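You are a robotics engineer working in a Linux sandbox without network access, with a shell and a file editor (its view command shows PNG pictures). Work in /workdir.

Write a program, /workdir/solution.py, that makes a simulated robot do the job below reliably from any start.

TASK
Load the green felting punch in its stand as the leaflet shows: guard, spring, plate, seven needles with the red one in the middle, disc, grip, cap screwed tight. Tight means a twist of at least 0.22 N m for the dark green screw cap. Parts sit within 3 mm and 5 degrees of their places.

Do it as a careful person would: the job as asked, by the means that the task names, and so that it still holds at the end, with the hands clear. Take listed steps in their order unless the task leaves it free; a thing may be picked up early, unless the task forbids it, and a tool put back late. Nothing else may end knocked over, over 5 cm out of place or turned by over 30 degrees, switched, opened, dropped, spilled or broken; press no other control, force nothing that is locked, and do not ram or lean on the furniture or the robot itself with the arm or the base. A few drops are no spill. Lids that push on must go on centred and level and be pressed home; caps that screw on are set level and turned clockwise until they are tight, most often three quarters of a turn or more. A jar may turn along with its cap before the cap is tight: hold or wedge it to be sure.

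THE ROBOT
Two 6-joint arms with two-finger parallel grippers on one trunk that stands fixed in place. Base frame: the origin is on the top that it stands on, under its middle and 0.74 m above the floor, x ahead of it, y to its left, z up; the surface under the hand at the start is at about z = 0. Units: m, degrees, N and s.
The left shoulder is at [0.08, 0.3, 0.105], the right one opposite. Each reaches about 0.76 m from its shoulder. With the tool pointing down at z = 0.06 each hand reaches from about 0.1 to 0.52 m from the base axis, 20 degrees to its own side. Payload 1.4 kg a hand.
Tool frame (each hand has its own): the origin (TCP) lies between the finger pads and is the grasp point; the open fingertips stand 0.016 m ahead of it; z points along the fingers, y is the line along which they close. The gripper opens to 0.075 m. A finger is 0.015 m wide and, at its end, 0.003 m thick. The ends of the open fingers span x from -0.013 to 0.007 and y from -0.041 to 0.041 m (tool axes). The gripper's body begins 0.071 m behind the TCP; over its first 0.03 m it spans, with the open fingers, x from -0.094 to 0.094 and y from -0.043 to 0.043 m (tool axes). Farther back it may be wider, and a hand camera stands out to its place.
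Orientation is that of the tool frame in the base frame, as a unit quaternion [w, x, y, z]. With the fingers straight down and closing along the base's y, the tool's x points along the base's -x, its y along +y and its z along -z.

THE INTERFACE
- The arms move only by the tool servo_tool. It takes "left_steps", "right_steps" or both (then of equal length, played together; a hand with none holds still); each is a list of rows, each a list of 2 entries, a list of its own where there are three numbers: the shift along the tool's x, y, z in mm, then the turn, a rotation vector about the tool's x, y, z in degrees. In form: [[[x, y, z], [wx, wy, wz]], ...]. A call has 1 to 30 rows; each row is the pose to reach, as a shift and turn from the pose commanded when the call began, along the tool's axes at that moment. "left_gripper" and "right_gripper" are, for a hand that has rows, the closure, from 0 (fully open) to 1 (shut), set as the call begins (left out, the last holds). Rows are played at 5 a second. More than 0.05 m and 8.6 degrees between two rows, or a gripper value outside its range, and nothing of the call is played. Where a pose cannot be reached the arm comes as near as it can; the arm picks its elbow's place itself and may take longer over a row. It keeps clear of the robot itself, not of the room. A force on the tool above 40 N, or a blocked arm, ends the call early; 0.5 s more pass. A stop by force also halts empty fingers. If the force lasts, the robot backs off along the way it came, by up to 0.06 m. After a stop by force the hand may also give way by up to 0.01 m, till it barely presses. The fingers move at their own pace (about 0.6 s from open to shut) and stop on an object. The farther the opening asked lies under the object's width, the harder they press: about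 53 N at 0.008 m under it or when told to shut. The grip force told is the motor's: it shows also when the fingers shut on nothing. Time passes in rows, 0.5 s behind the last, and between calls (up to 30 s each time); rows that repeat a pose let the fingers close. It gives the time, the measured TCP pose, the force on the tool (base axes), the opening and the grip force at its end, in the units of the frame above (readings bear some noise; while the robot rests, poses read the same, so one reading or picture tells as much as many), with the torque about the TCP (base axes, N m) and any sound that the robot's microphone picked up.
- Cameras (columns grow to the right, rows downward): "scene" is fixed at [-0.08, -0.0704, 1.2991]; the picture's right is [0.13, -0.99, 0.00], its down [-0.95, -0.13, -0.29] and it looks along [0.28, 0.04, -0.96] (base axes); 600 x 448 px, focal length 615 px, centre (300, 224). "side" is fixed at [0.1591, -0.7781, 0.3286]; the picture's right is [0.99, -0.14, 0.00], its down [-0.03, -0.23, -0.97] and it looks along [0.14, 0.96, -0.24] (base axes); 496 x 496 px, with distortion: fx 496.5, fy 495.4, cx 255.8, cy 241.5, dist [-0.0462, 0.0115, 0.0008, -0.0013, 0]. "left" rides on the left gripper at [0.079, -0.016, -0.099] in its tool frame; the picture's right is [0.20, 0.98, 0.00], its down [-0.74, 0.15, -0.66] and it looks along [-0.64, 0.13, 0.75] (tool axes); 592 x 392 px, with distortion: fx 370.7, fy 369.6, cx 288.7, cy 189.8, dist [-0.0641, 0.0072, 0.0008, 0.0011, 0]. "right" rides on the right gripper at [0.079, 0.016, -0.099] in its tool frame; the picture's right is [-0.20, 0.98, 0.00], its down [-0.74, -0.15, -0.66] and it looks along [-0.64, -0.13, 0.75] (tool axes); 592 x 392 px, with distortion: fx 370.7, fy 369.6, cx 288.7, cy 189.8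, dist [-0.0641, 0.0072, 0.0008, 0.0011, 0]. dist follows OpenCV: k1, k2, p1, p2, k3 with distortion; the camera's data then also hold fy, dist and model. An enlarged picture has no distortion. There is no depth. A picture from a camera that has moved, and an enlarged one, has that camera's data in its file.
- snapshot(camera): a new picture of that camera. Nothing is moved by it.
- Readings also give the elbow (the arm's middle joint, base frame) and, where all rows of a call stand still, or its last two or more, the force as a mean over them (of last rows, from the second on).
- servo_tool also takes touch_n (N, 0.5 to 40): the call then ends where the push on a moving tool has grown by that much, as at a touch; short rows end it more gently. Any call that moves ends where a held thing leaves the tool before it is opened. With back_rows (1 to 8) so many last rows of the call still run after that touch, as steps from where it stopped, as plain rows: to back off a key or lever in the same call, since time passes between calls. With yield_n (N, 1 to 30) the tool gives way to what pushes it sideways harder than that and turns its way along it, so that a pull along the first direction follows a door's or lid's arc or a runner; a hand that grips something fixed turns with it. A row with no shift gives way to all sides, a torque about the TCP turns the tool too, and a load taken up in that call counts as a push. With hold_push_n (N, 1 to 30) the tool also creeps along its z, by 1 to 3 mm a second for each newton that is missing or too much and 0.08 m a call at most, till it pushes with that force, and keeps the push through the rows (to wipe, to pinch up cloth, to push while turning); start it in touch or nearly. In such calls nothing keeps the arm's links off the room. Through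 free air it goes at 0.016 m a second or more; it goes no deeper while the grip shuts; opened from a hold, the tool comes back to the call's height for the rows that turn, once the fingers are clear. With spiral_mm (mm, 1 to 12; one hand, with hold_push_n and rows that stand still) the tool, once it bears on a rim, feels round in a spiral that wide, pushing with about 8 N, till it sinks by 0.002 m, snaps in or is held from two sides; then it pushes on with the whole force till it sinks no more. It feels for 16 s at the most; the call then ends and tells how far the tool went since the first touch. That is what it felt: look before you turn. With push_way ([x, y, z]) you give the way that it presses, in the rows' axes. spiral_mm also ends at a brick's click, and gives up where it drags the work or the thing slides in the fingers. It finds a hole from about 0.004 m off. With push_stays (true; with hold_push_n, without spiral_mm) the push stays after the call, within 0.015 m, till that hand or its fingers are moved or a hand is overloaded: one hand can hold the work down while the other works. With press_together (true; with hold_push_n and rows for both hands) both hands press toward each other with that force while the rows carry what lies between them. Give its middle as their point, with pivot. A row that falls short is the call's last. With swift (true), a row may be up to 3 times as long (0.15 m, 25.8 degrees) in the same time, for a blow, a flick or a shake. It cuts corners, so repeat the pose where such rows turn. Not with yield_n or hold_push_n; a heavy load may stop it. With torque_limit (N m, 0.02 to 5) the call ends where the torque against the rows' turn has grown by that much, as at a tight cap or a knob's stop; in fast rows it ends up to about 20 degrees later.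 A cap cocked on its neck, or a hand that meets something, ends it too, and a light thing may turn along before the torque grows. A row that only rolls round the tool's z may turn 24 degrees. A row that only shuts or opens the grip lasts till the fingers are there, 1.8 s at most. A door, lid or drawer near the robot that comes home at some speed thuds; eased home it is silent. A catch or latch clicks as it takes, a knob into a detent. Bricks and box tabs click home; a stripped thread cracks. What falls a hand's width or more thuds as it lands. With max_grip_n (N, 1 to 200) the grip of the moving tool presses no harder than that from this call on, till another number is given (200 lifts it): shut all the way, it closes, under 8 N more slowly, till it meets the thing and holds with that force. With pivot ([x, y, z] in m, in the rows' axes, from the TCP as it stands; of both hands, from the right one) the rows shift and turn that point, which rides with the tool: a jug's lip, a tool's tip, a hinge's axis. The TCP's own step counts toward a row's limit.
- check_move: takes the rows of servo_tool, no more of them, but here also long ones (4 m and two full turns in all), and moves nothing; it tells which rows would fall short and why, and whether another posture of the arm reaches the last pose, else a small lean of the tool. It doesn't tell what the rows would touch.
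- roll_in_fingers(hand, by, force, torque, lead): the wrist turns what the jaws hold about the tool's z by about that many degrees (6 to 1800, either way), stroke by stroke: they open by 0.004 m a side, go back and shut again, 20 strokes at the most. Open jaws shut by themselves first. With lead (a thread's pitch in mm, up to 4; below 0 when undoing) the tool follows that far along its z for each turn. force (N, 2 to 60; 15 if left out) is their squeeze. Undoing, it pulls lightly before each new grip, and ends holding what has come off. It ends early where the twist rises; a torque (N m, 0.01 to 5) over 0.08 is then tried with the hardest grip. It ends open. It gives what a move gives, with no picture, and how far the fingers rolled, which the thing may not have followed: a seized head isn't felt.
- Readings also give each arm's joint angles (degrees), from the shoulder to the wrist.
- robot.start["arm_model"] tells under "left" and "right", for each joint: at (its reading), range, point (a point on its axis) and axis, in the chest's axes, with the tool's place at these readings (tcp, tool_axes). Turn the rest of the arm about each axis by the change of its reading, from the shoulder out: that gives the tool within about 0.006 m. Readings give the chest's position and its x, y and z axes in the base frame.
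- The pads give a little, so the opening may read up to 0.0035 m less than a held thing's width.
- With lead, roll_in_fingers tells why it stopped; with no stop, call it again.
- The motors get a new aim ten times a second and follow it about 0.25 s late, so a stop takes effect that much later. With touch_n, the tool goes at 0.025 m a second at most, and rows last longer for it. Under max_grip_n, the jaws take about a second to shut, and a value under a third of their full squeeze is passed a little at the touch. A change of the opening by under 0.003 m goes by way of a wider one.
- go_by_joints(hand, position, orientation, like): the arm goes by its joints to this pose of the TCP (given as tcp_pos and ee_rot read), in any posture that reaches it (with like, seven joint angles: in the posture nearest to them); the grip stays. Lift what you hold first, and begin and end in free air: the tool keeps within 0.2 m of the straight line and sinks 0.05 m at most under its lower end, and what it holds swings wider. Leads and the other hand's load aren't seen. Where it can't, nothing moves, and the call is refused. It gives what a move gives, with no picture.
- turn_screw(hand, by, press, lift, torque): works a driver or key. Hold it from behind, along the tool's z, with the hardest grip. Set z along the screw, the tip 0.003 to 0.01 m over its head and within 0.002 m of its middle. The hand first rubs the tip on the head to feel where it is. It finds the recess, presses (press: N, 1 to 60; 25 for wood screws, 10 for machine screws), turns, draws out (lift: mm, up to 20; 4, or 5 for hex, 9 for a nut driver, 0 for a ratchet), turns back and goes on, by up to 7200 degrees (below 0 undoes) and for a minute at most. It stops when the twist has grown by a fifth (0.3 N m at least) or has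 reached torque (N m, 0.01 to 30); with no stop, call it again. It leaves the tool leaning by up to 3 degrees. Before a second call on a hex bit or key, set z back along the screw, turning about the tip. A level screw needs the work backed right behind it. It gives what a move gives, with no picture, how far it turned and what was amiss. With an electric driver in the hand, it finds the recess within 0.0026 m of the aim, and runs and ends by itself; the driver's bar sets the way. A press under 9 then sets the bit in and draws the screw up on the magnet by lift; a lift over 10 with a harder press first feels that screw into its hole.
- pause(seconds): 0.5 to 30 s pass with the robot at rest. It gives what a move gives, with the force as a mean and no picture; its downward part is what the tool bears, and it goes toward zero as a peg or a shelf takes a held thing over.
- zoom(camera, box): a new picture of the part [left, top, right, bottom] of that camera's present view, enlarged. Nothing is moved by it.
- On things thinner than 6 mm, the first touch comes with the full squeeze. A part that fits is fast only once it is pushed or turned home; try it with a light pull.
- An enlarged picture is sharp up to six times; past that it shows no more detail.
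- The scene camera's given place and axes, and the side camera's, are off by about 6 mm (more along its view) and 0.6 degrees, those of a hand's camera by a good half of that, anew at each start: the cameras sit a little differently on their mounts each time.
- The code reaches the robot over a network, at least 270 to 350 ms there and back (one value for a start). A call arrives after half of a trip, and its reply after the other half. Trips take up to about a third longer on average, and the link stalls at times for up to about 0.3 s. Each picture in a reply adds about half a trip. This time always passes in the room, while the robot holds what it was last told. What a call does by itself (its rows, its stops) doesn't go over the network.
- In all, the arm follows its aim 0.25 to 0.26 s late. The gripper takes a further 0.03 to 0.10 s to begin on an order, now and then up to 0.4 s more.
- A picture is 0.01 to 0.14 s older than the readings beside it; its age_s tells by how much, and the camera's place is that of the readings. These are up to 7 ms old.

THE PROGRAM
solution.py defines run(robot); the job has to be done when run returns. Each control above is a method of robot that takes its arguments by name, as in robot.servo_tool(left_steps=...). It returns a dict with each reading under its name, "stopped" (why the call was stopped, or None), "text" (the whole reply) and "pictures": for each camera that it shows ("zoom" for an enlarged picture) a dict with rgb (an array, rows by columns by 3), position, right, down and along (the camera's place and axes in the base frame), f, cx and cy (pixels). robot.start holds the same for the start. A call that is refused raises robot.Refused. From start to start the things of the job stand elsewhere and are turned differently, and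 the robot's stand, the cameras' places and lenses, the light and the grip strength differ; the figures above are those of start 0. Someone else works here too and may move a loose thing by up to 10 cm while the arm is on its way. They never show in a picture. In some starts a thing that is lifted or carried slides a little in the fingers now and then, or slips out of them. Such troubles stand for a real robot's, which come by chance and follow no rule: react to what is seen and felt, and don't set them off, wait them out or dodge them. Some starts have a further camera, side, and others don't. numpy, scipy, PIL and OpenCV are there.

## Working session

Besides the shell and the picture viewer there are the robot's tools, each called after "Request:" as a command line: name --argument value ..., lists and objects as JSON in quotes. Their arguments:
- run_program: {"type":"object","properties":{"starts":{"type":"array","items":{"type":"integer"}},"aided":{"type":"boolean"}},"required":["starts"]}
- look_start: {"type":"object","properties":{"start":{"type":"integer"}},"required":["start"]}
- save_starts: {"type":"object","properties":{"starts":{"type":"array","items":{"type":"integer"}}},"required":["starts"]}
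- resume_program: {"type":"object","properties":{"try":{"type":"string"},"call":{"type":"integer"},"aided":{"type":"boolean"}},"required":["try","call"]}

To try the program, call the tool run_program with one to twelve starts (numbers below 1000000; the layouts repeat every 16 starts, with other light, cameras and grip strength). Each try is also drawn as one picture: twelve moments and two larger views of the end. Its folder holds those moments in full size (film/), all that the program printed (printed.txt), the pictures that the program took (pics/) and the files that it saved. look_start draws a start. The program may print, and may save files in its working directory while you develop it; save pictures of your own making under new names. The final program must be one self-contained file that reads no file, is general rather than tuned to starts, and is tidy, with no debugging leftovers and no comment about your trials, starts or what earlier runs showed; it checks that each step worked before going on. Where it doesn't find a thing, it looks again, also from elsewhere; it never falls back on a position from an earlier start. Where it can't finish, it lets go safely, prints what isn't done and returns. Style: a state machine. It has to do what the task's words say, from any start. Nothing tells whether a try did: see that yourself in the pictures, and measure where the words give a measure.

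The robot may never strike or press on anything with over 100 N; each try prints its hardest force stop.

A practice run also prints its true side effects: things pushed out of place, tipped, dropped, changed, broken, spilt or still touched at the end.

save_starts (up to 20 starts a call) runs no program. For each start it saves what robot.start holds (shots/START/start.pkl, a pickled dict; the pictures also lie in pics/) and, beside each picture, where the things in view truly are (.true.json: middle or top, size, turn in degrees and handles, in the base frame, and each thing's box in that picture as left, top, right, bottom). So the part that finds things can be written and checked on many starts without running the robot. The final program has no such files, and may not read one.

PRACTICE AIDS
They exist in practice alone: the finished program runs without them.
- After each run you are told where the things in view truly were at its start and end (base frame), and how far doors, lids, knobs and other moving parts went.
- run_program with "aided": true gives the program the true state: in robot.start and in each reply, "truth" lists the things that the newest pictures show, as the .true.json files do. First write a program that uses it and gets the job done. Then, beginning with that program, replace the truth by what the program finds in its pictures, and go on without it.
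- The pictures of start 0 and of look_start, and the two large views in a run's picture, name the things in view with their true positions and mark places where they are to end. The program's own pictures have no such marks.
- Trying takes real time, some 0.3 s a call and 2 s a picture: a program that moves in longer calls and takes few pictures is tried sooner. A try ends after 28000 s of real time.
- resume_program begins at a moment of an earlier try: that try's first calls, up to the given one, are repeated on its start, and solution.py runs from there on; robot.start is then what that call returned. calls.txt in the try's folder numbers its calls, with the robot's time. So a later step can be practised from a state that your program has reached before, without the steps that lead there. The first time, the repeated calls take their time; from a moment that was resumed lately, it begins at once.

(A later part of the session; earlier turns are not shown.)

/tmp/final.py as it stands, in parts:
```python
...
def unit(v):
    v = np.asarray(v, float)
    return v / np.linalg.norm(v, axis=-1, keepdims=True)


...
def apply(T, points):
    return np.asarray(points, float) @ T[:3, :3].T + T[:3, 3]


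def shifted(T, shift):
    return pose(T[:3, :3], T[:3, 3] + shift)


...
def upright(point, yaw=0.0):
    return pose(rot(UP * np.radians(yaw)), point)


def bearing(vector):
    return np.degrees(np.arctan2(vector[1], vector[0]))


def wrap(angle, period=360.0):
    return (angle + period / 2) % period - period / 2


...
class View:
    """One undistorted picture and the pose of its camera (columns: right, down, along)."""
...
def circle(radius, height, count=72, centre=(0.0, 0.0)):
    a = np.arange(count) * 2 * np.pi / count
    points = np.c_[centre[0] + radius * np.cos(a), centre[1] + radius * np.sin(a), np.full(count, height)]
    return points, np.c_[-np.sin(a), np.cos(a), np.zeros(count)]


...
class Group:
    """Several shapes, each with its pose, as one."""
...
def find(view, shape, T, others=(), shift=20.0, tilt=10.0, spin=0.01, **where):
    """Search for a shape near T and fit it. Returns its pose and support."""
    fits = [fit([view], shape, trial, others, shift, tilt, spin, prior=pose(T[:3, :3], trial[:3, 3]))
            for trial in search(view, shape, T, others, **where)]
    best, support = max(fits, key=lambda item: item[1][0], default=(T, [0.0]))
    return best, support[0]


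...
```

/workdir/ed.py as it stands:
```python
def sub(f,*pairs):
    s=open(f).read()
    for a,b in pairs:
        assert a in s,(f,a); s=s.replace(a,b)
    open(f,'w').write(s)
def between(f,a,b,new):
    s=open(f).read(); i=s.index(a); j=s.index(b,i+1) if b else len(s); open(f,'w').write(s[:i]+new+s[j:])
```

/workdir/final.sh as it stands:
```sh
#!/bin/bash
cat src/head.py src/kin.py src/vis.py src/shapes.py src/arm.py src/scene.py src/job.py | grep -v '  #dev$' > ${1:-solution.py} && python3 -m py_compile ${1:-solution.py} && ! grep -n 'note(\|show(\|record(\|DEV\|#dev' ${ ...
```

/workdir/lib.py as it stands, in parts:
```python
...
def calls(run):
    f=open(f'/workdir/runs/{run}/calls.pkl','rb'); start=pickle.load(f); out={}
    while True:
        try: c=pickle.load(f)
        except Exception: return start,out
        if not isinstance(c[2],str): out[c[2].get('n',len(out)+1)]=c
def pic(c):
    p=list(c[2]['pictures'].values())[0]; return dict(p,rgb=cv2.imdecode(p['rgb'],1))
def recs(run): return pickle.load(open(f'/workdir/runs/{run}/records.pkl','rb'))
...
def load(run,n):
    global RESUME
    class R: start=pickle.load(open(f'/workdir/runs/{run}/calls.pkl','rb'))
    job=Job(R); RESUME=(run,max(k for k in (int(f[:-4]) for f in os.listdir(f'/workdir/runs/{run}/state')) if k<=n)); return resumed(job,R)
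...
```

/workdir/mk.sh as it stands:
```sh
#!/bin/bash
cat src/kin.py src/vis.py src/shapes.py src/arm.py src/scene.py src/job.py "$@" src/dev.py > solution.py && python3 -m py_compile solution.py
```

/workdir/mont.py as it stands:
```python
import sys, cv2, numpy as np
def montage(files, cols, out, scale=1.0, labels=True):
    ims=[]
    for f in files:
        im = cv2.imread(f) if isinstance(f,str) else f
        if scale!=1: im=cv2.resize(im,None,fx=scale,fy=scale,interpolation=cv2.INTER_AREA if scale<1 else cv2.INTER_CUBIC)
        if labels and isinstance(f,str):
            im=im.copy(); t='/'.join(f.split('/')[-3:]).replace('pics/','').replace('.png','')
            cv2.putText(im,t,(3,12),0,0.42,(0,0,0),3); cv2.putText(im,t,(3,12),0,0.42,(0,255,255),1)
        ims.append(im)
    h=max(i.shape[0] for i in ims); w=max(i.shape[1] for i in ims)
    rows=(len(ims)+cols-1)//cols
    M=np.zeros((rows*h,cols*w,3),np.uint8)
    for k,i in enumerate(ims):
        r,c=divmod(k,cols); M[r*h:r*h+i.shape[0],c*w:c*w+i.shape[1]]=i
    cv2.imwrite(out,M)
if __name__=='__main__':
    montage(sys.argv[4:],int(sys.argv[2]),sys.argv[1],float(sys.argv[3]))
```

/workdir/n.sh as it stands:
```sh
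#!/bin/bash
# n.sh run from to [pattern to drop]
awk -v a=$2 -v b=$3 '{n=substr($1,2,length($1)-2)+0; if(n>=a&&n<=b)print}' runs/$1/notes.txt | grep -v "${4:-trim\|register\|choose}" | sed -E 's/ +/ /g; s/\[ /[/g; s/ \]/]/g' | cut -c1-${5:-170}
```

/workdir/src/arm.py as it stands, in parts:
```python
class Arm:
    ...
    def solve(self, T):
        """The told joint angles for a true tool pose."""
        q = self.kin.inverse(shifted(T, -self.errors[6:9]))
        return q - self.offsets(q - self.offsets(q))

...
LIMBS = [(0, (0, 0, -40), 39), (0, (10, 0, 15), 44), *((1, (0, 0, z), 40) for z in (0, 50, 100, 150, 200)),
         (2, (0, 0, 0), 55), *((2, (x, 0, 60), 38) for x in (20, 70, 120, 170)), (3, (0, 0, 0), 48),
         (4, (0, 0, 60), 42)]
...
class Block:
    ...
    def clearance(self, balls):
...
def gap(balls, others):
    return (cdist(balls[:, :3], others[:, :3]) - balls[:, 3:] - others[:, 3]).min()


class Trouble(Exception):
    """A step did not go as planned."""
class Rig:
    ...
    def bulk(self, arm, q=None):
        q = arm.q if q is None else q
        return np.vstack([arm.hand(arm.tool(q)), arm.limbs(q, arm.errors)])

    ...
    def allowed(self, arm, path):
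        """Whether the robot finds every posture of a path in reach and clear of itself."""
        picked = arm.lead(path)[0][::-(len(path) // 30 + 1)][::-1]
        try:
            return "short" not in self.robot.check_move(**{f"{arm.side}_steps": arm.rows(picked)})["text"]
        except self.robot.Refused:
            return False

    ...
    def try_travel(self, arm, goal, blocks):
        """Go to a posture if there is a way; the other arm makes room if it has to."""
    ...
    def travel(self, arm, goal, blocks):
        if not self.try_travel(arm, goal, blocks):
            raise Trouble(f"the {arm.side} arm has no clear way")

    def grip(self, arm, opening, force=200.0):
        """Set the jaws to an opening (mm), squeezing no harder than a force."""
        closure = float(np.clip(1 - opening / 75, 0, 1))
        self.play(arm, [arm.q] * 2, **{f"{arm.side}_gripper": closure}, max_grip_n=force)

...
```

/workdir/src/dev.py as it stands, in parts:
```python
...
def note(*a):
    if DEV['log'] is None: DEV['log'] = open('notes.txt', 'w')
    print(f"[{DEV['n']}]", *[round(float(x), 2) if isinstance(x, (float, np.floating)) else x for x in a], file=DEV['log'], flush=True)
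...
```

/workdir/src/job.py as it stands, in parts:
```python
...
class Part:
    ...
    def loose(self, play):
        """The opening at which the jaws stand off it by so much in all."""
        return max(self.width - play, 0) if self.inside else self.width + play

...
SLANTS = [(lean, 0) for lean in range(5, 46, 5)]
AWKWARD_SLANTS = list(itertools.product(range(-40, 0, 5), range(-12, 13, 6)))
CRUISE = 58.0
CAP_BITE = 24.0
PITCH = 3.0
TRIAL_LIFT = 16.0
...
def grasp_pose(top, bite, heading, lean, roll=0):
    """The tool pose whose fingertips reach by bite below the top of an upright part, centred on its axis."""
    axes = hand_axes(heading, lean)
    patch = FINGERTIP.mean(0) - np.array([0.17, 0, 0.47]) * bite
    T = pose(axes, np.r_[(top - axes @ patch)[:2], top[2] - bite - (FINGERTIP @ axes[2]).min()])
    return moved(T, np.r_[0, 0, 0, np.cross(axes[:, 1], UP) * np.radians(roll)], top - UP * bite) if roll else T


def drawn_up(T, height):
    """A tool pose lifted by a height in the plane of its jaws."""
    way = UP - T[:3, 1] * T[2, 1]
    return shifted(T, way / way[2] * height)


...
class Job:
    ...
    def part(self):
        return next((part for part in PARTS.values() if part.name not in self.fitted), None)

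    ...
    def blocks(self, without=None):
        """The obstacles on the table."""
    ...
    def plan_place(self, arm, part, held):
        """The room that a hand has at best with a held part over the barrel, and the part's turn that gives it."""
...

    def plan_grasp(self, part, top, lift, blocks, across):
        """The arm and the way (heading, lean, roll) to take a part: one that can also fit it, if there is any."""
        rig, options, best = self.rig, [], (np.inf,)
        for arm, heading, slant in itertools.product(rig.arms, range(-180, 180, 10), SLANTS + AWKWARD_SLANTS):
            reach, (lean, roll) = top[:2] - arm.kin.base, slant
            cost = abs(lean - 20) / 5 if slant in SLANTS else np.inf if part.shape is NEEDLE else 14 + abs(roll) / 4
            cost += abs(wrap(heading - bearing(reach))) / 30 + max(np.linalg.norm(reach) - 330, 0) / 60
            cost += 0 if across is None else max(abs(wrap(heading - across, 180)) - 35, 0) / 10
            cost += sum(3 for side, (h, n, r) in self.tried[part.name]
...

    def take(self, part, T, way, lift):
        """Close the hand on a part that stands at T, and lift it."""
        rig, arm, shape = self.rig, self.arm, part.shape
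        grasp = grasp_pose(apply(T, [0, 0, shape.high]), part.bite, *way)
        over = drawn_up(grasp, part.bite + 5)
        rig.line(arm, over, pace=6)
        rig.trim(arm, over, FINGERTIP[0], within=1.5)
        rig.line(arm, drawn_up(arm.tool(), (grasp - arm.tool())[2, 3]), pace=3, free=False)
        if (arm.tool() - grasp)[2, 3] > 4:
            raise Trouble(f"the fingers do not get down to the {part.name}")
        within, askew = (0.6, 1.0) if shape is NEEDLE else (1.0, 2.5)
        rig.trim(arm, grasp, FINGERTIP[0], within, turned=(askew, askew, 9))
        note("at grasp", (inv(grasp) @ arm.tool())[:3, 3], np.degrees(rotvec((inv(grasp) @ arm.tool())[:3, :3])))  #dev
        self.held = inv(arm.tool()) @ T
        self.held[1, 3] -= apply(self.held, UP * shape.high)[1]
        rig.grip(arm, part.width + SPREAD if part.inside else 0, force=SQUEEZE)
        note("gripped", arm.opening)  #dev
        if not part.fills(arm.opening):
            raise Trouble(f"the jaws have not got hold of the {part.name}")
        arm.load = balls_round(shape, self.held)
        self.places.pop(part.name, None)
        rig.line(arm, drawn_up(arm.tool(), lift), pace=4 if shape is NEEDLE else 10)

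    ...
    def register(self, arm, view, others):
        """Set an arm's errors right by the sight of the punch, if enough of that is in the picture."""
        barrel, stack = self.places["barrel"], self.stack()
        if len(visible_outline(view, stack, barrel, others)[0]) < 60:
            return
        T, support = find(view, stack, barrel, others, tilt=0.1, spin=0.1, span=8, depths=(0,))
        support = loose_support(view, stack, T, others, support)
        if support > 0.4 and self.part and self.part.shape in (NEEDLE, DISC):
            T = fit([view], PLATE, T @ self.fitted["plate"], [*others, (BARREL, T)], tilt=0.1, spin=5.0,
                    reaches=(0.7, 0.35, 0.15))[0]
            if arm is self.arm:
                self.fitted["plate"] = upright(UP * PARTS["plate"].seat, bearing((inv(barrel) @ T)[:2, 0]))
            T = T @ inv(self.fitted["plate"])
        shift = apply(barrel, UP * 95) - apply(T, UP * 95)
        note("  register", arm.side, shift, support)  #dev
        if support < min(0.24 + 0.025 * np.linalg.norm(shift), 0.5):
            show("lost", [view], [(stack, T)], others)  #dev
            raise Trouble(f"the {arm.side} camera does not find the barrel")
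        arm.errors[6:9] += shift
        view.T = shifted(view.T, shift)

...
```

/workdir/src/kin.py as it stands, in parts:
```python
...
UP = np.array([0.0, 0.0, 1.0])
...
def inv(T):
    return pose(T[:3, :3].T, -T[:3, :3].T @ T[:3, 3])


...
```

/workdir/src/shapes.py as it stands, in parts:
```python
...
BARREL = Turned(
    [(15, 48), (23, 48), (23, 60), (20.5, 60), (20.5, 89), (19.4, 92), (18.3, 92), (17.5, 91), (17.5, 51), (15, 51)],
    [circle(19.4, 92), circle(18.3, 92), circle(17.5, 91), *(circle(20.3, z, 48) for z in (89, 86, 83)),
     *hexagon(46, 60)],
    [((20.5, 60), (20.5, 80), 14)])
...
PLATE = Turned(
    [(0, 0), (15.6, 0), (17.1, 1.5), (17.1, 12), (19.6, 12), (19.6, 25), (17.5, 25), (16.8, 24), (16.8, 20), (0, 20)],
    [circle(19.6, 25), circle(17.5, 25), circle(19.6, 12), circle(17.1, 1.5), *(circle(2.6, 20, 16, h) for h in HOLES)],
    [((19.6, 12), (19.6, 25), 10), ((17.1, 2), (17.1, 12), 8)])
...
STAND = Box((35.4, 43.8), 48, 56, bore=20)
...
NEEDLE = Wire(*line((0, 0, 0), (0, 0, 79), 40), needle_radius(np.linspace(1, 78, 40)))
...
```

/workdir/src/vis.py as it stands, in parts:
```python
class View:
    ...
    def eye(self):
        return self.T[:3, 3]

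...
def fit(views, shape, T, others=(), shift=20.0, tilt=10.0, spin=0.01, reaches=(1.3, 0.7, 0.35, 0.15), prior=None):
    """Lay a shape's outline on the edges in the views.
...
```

```bash
cd /workdir && python3 - <<'E'
import ed
ed.between('src/job.py','    def plan_grasp(','    def take(','''    def grasp_postures(self, arm, part, top, way, lift, leeway):
        """The postures that taking a part calls for: over it, at it, lifted, and off it to all sides by some leeway."""
        grasp = grasp_pose(top, part.bite, *way)
        poses = [drawn_up(grasp, height) for height in (part.bite + max(20, CRUISE - top[2]), -3, lift)]
        return [arm.solve(T) for T in poses + [shifted(grasp, off) for off in circle(leeway, -5, 6)[0]]]

    def plan_grasp(self, part, top, lift, blocks, across, vetted):
        """The arm and the way (heading, lean, roll) to take a part: one that can also fit it, if there is any."""
        rig, options, best = self.rig, [], (np.inf, None, None)
        for arm, heading, slant in itertools.product(rig.arms, range(-180, 180, 10), SLANTS + AWKWARD_SLANTS):
            reach, (lean, roll) = top[:2] - arm.kin.base, slant
            cost = abs(lean - 20) / 5 if slant in SLANTS else np.inf if part.shape is NEEDLE else 14 + abs(roll) / 4
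            cost += abs(wrap(heading - bearing(reach))) / 30 + max(np.linalg.norm(reach) - 330, 0) / 60
            cost += 0 if across is None else max(abs(wrap(heading - across, 180)) - 35, 0) / 10
            cost += sum(3 for side, (h, n, r) in self.tried[part.name]
                        if side == arm.side and abs(wrap(h - heading)) <= 20 and abs(n - lean) <= 5 and r == roll)
            options.append((cost, arm, (heading, *slant)))
        for cost, arm, way in sorted(options, key=lambda option: option[0]):
            if cost >= best[0]:
                break
            T, other = grasp_pose(top, part.bite, *way), rig.other(arm)
            postures = [arm.solve(drawn_up(T, height)) for height in (0, lift)]
            margin = min(map(arm.kin.margin, postures))
            if margin < 4:
                continue
            room = min(rig.room(arm, q, blocks, part.loose(12), rig.bulk(other, other.rest)) for q in postures)
            sight = np.linspace([*(drawn_up(T, CRUISE - 10) @ arm.mount)[:3, 3], 0], [*top, 8], 12)
            cost += 0.1 * max(10 - room, 0) ** 2 + 0.02 * max(12 - margin, 0) ** 2
            cost += 2 * any(block.clearance(sight) < 0 for block in blocks) + 0.3 * max(postures[0][2] - FOLDED, 0)
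            if room > 0 and cost < best[0] and way[1:] in SLANTS:
                room = self.plan_place(arm, part, inv(T) @ upright(top - UP * part.shape.high))[0] - 3
                cost += 0.03 * max(12 - room, 0) ** 2
            if room > 0 and cost < best[0] and vetted(arm, way):
                best = cost, arm, way
        note("grasp plan", part.name, best[0], best[1] and best[1].side, best[2])  #dev
        return best[1:]

    def approach(self, part, top, lift, blocks, across=None):
        """Bring an open hand over a part, in another way if one was tried before. Returns the way to take it."""
        rig, near = self.rig, None

        def vetted(arm, way):
            postures = self.grasp_postures(arm, part, top, way, lift, leeway)
            return arm is not near or rig.allowed(arm, [*np.linspace(arm.q, postures[0], 9)[1:-1], *postures])

        for leeway in (8, 8, 8, 8, 5, 5, 2, 2):
            arm, way = self.plan_grasp(part, top, lift, blocks, across, vetted)
            if arm is None:
                continue
            self.tried[part.name].append((arm.side, way))
            postures, other = self.grasp_postures(arm, part, top, way, lift, leeway), rig.other(arm)
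            if near or min(gap(rig.bulk(arm, q)[:-len(LIMBS) + 1], rig.bulk(other)) for q in postures[:3]) < 55:
                rig.travel(other, other.rest, self.blocks())
            rig.grip(arm, part.loose(12))
            self.arm = arm
            near = arm if rig.try_travel(arm, postures[0], self.blocks()) else None
            if near and vetted(arm, way):
                return way
        raise Trouble(f"no hand can take the {part.name}")

''')
ed.sub('src/job.py',('CRUISE = 58.0\n','CRUISE = 58.0\nFOLDED = 141.0\n'))
E
python3 - <<'E'
import glob,re,numpy as np
R=[]
for f in sorted(glob.glob('/workdir/runs/02[345]*/notes.txt')):
    first=True
    for l in open(f):
        if 'STATE' in l: first=True
        if 'measure' in l and 'needle' in l and 'TROUBLE' not in l:
            a=[np.array(x.split(),float) for x in re.findall(r'\[([^\]]*)\]',l.split('TRUE')[0])]
            R.append((f.split('/')[-2],int(a[0][0]),first,a[1],a[2],a[3],a[4])); first=False
S=np.array([r[6] for r in R]); Z=np.array([r[3][2] for r in R]); C=np.array([np.linalg.norm(r[5][:2]) for r in R]); F=np.array([r[2] for r in R])
for lo,hi in ((110,200),(98,110),(80,98),(0,80)):
    m=(Z>lo)&(Z<=hi); print(lo,hi,m.sum(),np.percentile(S[m],[0,1,5,50],axis=0).T.round(2).tolist(),np.percentile(C[m],[50,95,99,100]).round(1))
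for r,c in zip(R,C):
    if min(r[6])<.42 or (c>3 and not r[2]): print(*r)
E
```

```text
110 200 162 [[0.42, 0.45, 0.5, 0.62], [0.25, 0.44, 0.57, 0.76]] [ 1.   2.2  7.8 16. ]
98 110 213 [[0.48, 0.52, 0.55, 0.66], [0.54, 0.57, 0.61, 0.74]] [ 0.2  0.8  1.2 10.2]
80 98 161 [[0.53, 0.54, 0.58, 0.7], [0.6, 0.62, 0.65, 0.75]] [0.2 0.4 0.5 0.6]
0 80 161 [[0.54, 0.57, 0.63, 0.74], [0.56, 0.62, 0.65, 0.77]] [0.3 0.6 0.9 1.2]
025_start76 288 True [ -2.68   2.17 114.38] [ 5.6  -7.77] [-9.27 13.07  4.16] [0.65 0.25]
025_start76 300 True [ -7.88  11.52 127.32] [ 2.78 -4.07] [-6.08  8.64  3.26] [0.68 0.34]
025_start76 304 False [  1.47  -2.07 108.14] [-2.83  4.46] [ 5.73 -8.45 -2.02] [0.59 0.7 ]
025_start77 439 False [-8.00e-02 -1.01e+00  1.05e+02] [-1.    1.07] [ 3.75 -5.7  -4.99] [0.59 0.58]
```

```bash
cd /workdir && ./n.sh 025_start76 280 305 trim 190; ./n.sh 025_start77 425 440 trim 190; python3 mont.py v/n76.jpg 1 1 runs/025_start76/dbg/0288* runs/025_start76/dbg/0300* $(ls runs/025_start77/dbg/043*measure* | head -1)
```

```text
[286] STATE insert needle 2 t 404.6
[287] register left [6.58 -9.84 -11.28] 0.59
[288] register right [-0.18 0.38 -0.12] 0.8
[288] measure needle 2 foot [-2.68 2.17 114.38] tilt [5.6 -7.77] change [-9.27 13.07 4.16] [0.65 0.25] 0.7 TRUE [-1. -3.] t1 z[0.122, 0.202]
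[288] TROUBLE insert the needle 2 is not seen in the hand
[288] STATE recover needle 2 t 404.6
[289] STATE carry needle 2 t 408.0
[289] place room 10.93
[298] STATE insert needle 2 t 417.9
[299] register left [-2.41 2.97 4.26] 0.44
[300] register right [0.06 0.01 0.61] 0.86
[300] measure needle 2 foot [-7.88 11.52 127.32] tilt [2.78 -4.07] change [-6.08 8.64 3.26] [0.68 0.34] 0.7 
[303] register left [-4.28 6.7 6.41] 0.79
[304] register right [0.4 -0.17 0.1] 0.81
[304] measure needle 2 foot [1.47 -2.07 108.14] tilt [-2.83 4.46] change [5.73 -8.45 -2.02] [0.59 0.7] 0.7 TRUE [-1. -1.] t5 z[0.109, 0.188]
[433] STATE insert needle 6 t 626.2
[434] register left [3.16 -4.23 -5.67] 0.54
[435] register right [-0.68 0.69 0.64] 0.81
[435] measure needle 6 foot [-1.49 1.15 123.26] tilt [0.79 -1.21] change [-3.18 5.2 3.75] [0.59 0.78] 0.7 TRUE [-2. -2.] t1 z[0.124, 0.203]
[438] register left [-3.59 4.27 5.51] 0.72
[439] register right [0.09 0.02 0.03] 0.79
[439] measure needle 6 foot [-0.08 -1.01 105.] tilt [-1. 1.07] change [3.75 -5.7 -4.99] [0.59 0.58] 0.7 TRUE [-1. -2.] t1 z[0.105, 0.184]
```

View /workdir/v/n76.jpg

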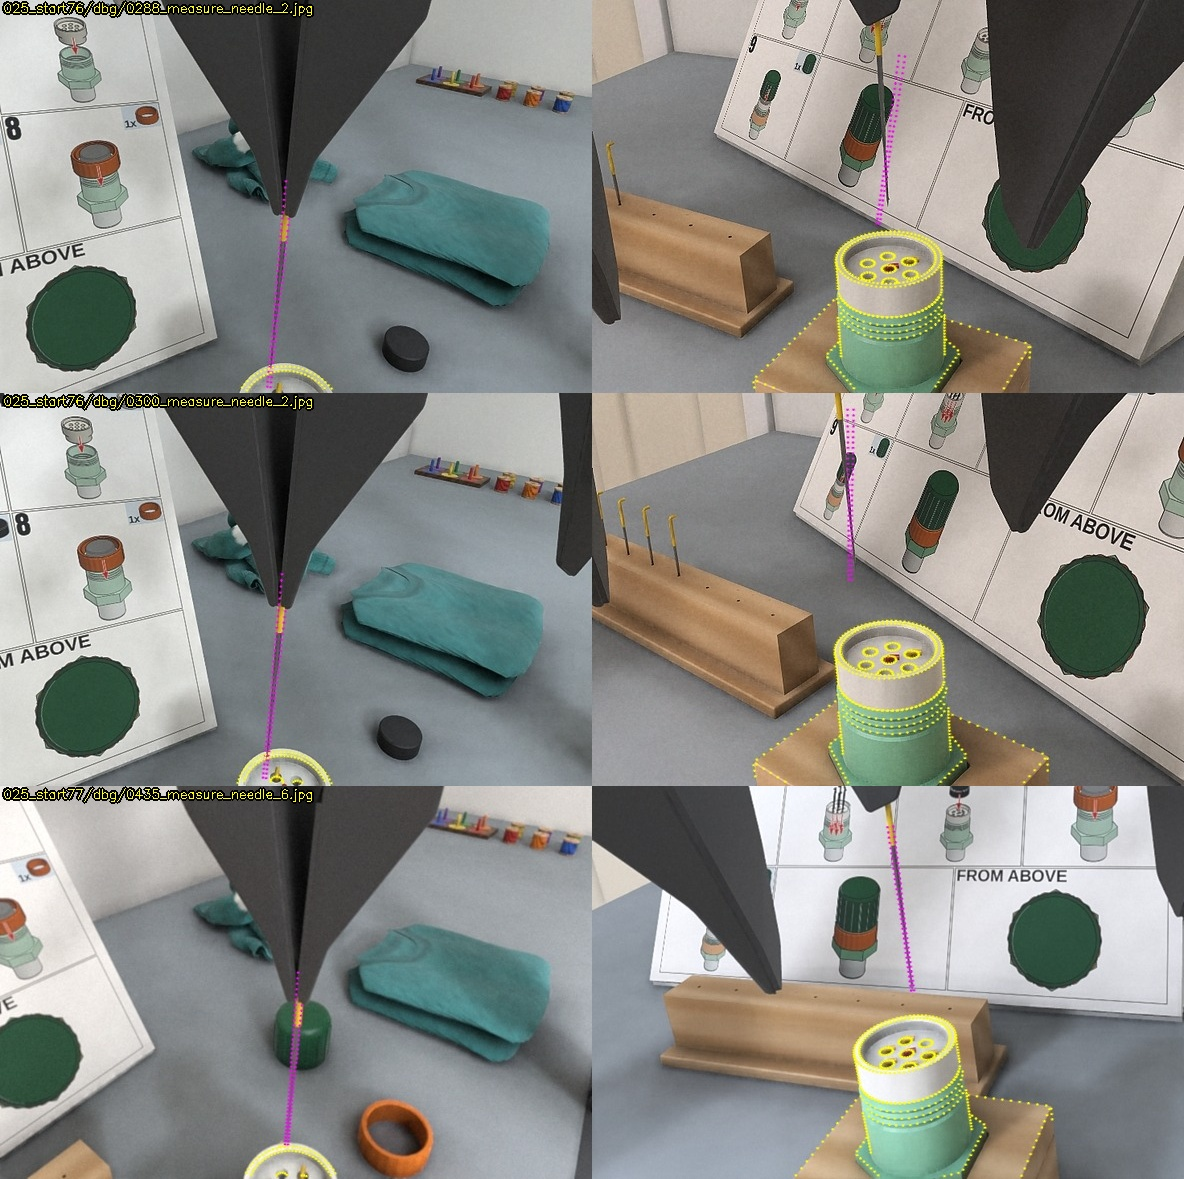

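```bash
cd /workdir && cat > an_sl.py <<'E'
from lib import *
import re
R=[]
for d in sorted(glob.glob('runs/02[45]*')):
    run=d[5:]; rs=[r for r in recs(run) if r['kind']=='show' and r['tag'].startswith('measure')]
    reg={}
    for l in open(d+'/notes.txt'):
        if 'register' in l:
            a=[np.array(x.split(),float) for x in re.findall(r'\[([^\]]*)\]',l)]; reg[int(a[0][0])]=(a[1],float(l.split()[-1]))
    for r in rs:
        V=r['views'][0]; B=r['poses'][1]; p=apply(inv(V),apply(B,UP*95))
        s=reg.get(r['n']-1)
        ray=unit(apply(B,UP*95)-V[:3,3])
        R.append((p[1]/p[2],'needle' in r['tag'],np.nan if s is None else s[0]@ray,np.nan if s is None else np.linalg.norm(np.cross(s[0],ray))))
R=np.array(R,float)
for nd in (0,1):
  for lo in np.arange(-0.8,0.1,0.05):
    m=(R[:,0]>=lo)&(R[:,0]<lo+.05)&(R[:,1]==nd)
    if m.sum():
        x=R[m]; ok=~np.isnan(x[:,2])
        print(nd,round(lo,2),m.sum(),ok.sum(), *( [np.percentile(abs(x[ok,2]),[50,90,100]),np.percentile(x[ok,3],[50,90,100])] if ok.any() else []))
E
python3 an_sl.py
```

```text
0 -0.5 3 3 [0.24 0.71 0.83] [1.11 2.07 2.31]
0 -0.45 14 14 [0.48 1.38 1.51] [0.93 1.84 3.04]
0 -0.4 64 64 [0.63 1.67 3.25] [0.79 1.71 2.51]
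0 -0.35 86 86 [0.39 1.15 3.53] [0.57 1.29 2.15]
0 -0.3 121 121 [0.3  1.06 2.37] [0.53 1.29 2.48]
0 -0.25 135 135 [0.19 0.54 2.53] [0.4  0.96 4.96]
0 -0.2 89 89 [0.25 0.9  4.5 ] [0.41 0.8  1.36]
0 -0.15 87 87 [0.25 0.59 1.82] [0.32 0.62 2.06]
0 -0.1 52 52 [0.2  0.75 1.18] [0.39 0.67 1.02]
0 -0.05 1 1 [0.55 0.55 0.55] [1.37 1.37 1.37]
0 0.0 12 12 [0.3  0.69 1.19] [0.26 0.47 0.75]
0 0.05 14 14 [0.3  0.49 0.61] [0.5  0.86 1.24]
1 -0.8 2 0
1 -0.75 4 0
1 -0.7 15 0
1 -0.65 52 14 [ 0.72  5.69 15.98] [0.61 1.54 3.46]
1 -0.6 107 107 [ 0.35  1.03 10.07] [0.65 1.57 4.82]
1 -0.55 145 145 [0.29 0.75 7.66] [0.48 1.09 4.76]
1 -0.5 147 147 [0.27 0.72 1.32] [0.36 0.77 1.63]
1 -0.45 89 89 [0.25 0.59 0.99] [0.33 0.64 1.04]
1 -0.4 88 88 [0.15 0.44 0.65] [0.3  0.53 1.5 ]
1 -0.35 48 48 [0.21 0.47 0.82] [0.25 0.53 0.7 ]
```

```bash
cd /workdir && cat > an_sl2.py <<'E'
from lib import *
import re
R=[]
for d in sorted(glob.glob('runs/02[45]*')):
    run=d[5:]; rs=[r for r in recs(run) if r['kind']=='show' and r['tag'].startswith('measure') and 'needle' in r['tag']]
    reg={}; C=None
    for l in open(d+'/notes.txt'):
        if 'register' in l:
            a=[np.array(x.split(),float) for x in re.findall(r'\[([^\]]*)\]',l)]; reg[int(a[0][0])]=(a[1],float(l.split()[-1]))
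    sts=sorted(int(os.path.basename(f)[:-4]) for f in glob.glob(d+'/state/*'))
    for r in rs:
        V=r['views'][0]; B=r['poses'][1]; p=apply(inv(V),apply(B,UP*95)); s=reg.get(r['n']-1)
        if s is None or p[1]/p[2]>-.55: continue
        if C is None: C=calls(run)[1]
        st=pickle.load(open(f"{d}/state/{max(k for k in sts if k<r['n'])}.pkl",'rb'))
        view=View(pic(C[r['n']-1])); view.T=shifted(V,-s[0]); P=st['job']['fitted']['plate']
        stack=Group([(STAND,np.eye(4)),(BARREL,np.eye(4)),(PLATE,P)]); ray=unit(apply(B,UP*95)-V[:3,3]); row=[p[1]/p[2]]
        side=unit(np.cross(ray,UP))
        for sh in (20,1.5,.7):
            T,su=find(view,stack,B,(),shift=sh,tilt=.1,spin=.1,span=8,depths=(0,))
            T=fit([view],PLATE,T@P,[(BARREL,T)],shift=sh,tilt=.1,spin=5.,reaches=(.7,.35,.15))[0]
            yaw=wrap(bearing((inv(B)@T)[:2,0])-bearing(P[:2,0])); T=T@inv(P)
            x=apply(B,UP*95)-apply(T,UP*95); row+=[x@ray,x@side,yaw,su]
        R.append(row)
        if abs(row[1])>2.5 or abs(row[5])>2: print(run,r['n'],np.array(row))
R=np.array(R); print(np.percentile(abs(R),[5,50,90,99],axis=0))
E
python3 an_sl2.py
```

```text
025_start76 288 [-0.63 16.31 -0.79 -0.    0.58  0.12  0.12 -0.4   0.68  0.27  0.11 -0.38  0.7 ]
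025_start76 300 [-0.59 -5.57  0.59 -1.73  0.44 -0.42  0.25 -0.19  0.48 -0.21  0.25 -0.25  0.46]
025_start76 304 [ -0.57 -10.08   0.27  -0.06   0.8   -7.41   0.18  -0.19   0.58  -0.74   0.26  -2.2    0.44]
025_start77 435 [-0.6   7.51 -0.58  0.28  0.53  0.15 -0.74 -0.45  0.45  0.07 -0.73 -0.44  0.47]
[[0.55 0.03 0.04 0.06 0.63 0.03 0.04 0.06 0.63 0.03 0.04 0.05 0.64]
 [0.57 0.39 0.39 0.3  0.8  0.32 0.38 0.31 0.8  0.23 0.38 0.34 0.8 ]
 [0.6  1.13 1.09 0.76 0.86 0.83 1.08 0.75 0.86 0.53 1.08 0.75 0.86]
 [0.61 9.57 1.9  1.31 0.89 1.62 1.9  1.14 0.89 0.73 1.9  1.39 0.89]]
```

```bash
cd /workdir && python3 - <<'E'
import ed
ed.sub('src/job.py',('find(view, stack, barrel, others, tilt=0.1,','find(view, stack, barrel, others, shift=1.5, tilt=0.1,'),
('[*others, (BARREL, T)], tilt=0.1, spin=5.0,','[*others, (BARREL, T)], shift=1.5, tilt=0.1, spin=5.0,'))
E
./mk.sh && python3 fake.py 6 10 3 2>&1 | tail -12
```

```text
Not done: tightening the cap
6 766 1119 20 guard 0.09 L(-70,20,0) spring 0.72 L(-50,20,0) plate 3.83 L(-30,20,0) red n0.73 L(-30,20,0) n1 0.75 L(-40,20,0) n2 0.71 L(-40,20,0) n3 0.76 L(-30,20,0) n4 0.75 L(-20,20,0) n5 0.66 L(-10,20,0) n6 0.6 L(-10,20,0) disc 0.16 R(80,20,0) grip 0.24 R(20,20,0) cap 5.82 R(20,10,0) []
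Not done: tightening the cap
10 794 1190 24 guard 1.1 L(-90,20,0) spring 0.16 L(-70,20,0) plate 4.51 R(80,25,0) red n1.84 R(40,20,0) n1 0.8 R(40,20,0) n2 1.27 R(40,20,0) n3 2.34 R(40,20,0) n4 2.95 R(40,20,0) n5 2.63 L(-30,30,0) n6 2.35 L(-30,30,0) disc 19.8 R(-20,-30,-12) disc 2.72 R(-10,10,0) grip 0.24 R(10,20,0) cap 2.16 R(10,20,0) []
Not done: tightening the cap
3 784 1134 20 guard 2.13 L(-10,20,0) spring 0.15 L(-60,20,0) plate 0.6 L(-20,20,0) red n1.56 L(-30,25,0) n1 2.65 L(-40,25,0) n2 1.95 L(-40,25,0) n3 1.14 L(-30,25,0) n4 1.18 L(-30,25,0) n5 1.29 L(-20,25,0) n6 1.61 L(-20,25,0) disc 0.3 R(30,20,0) grip 1.79 L(-80,20,0) cap 0.3 L(-60,20,0) []
```

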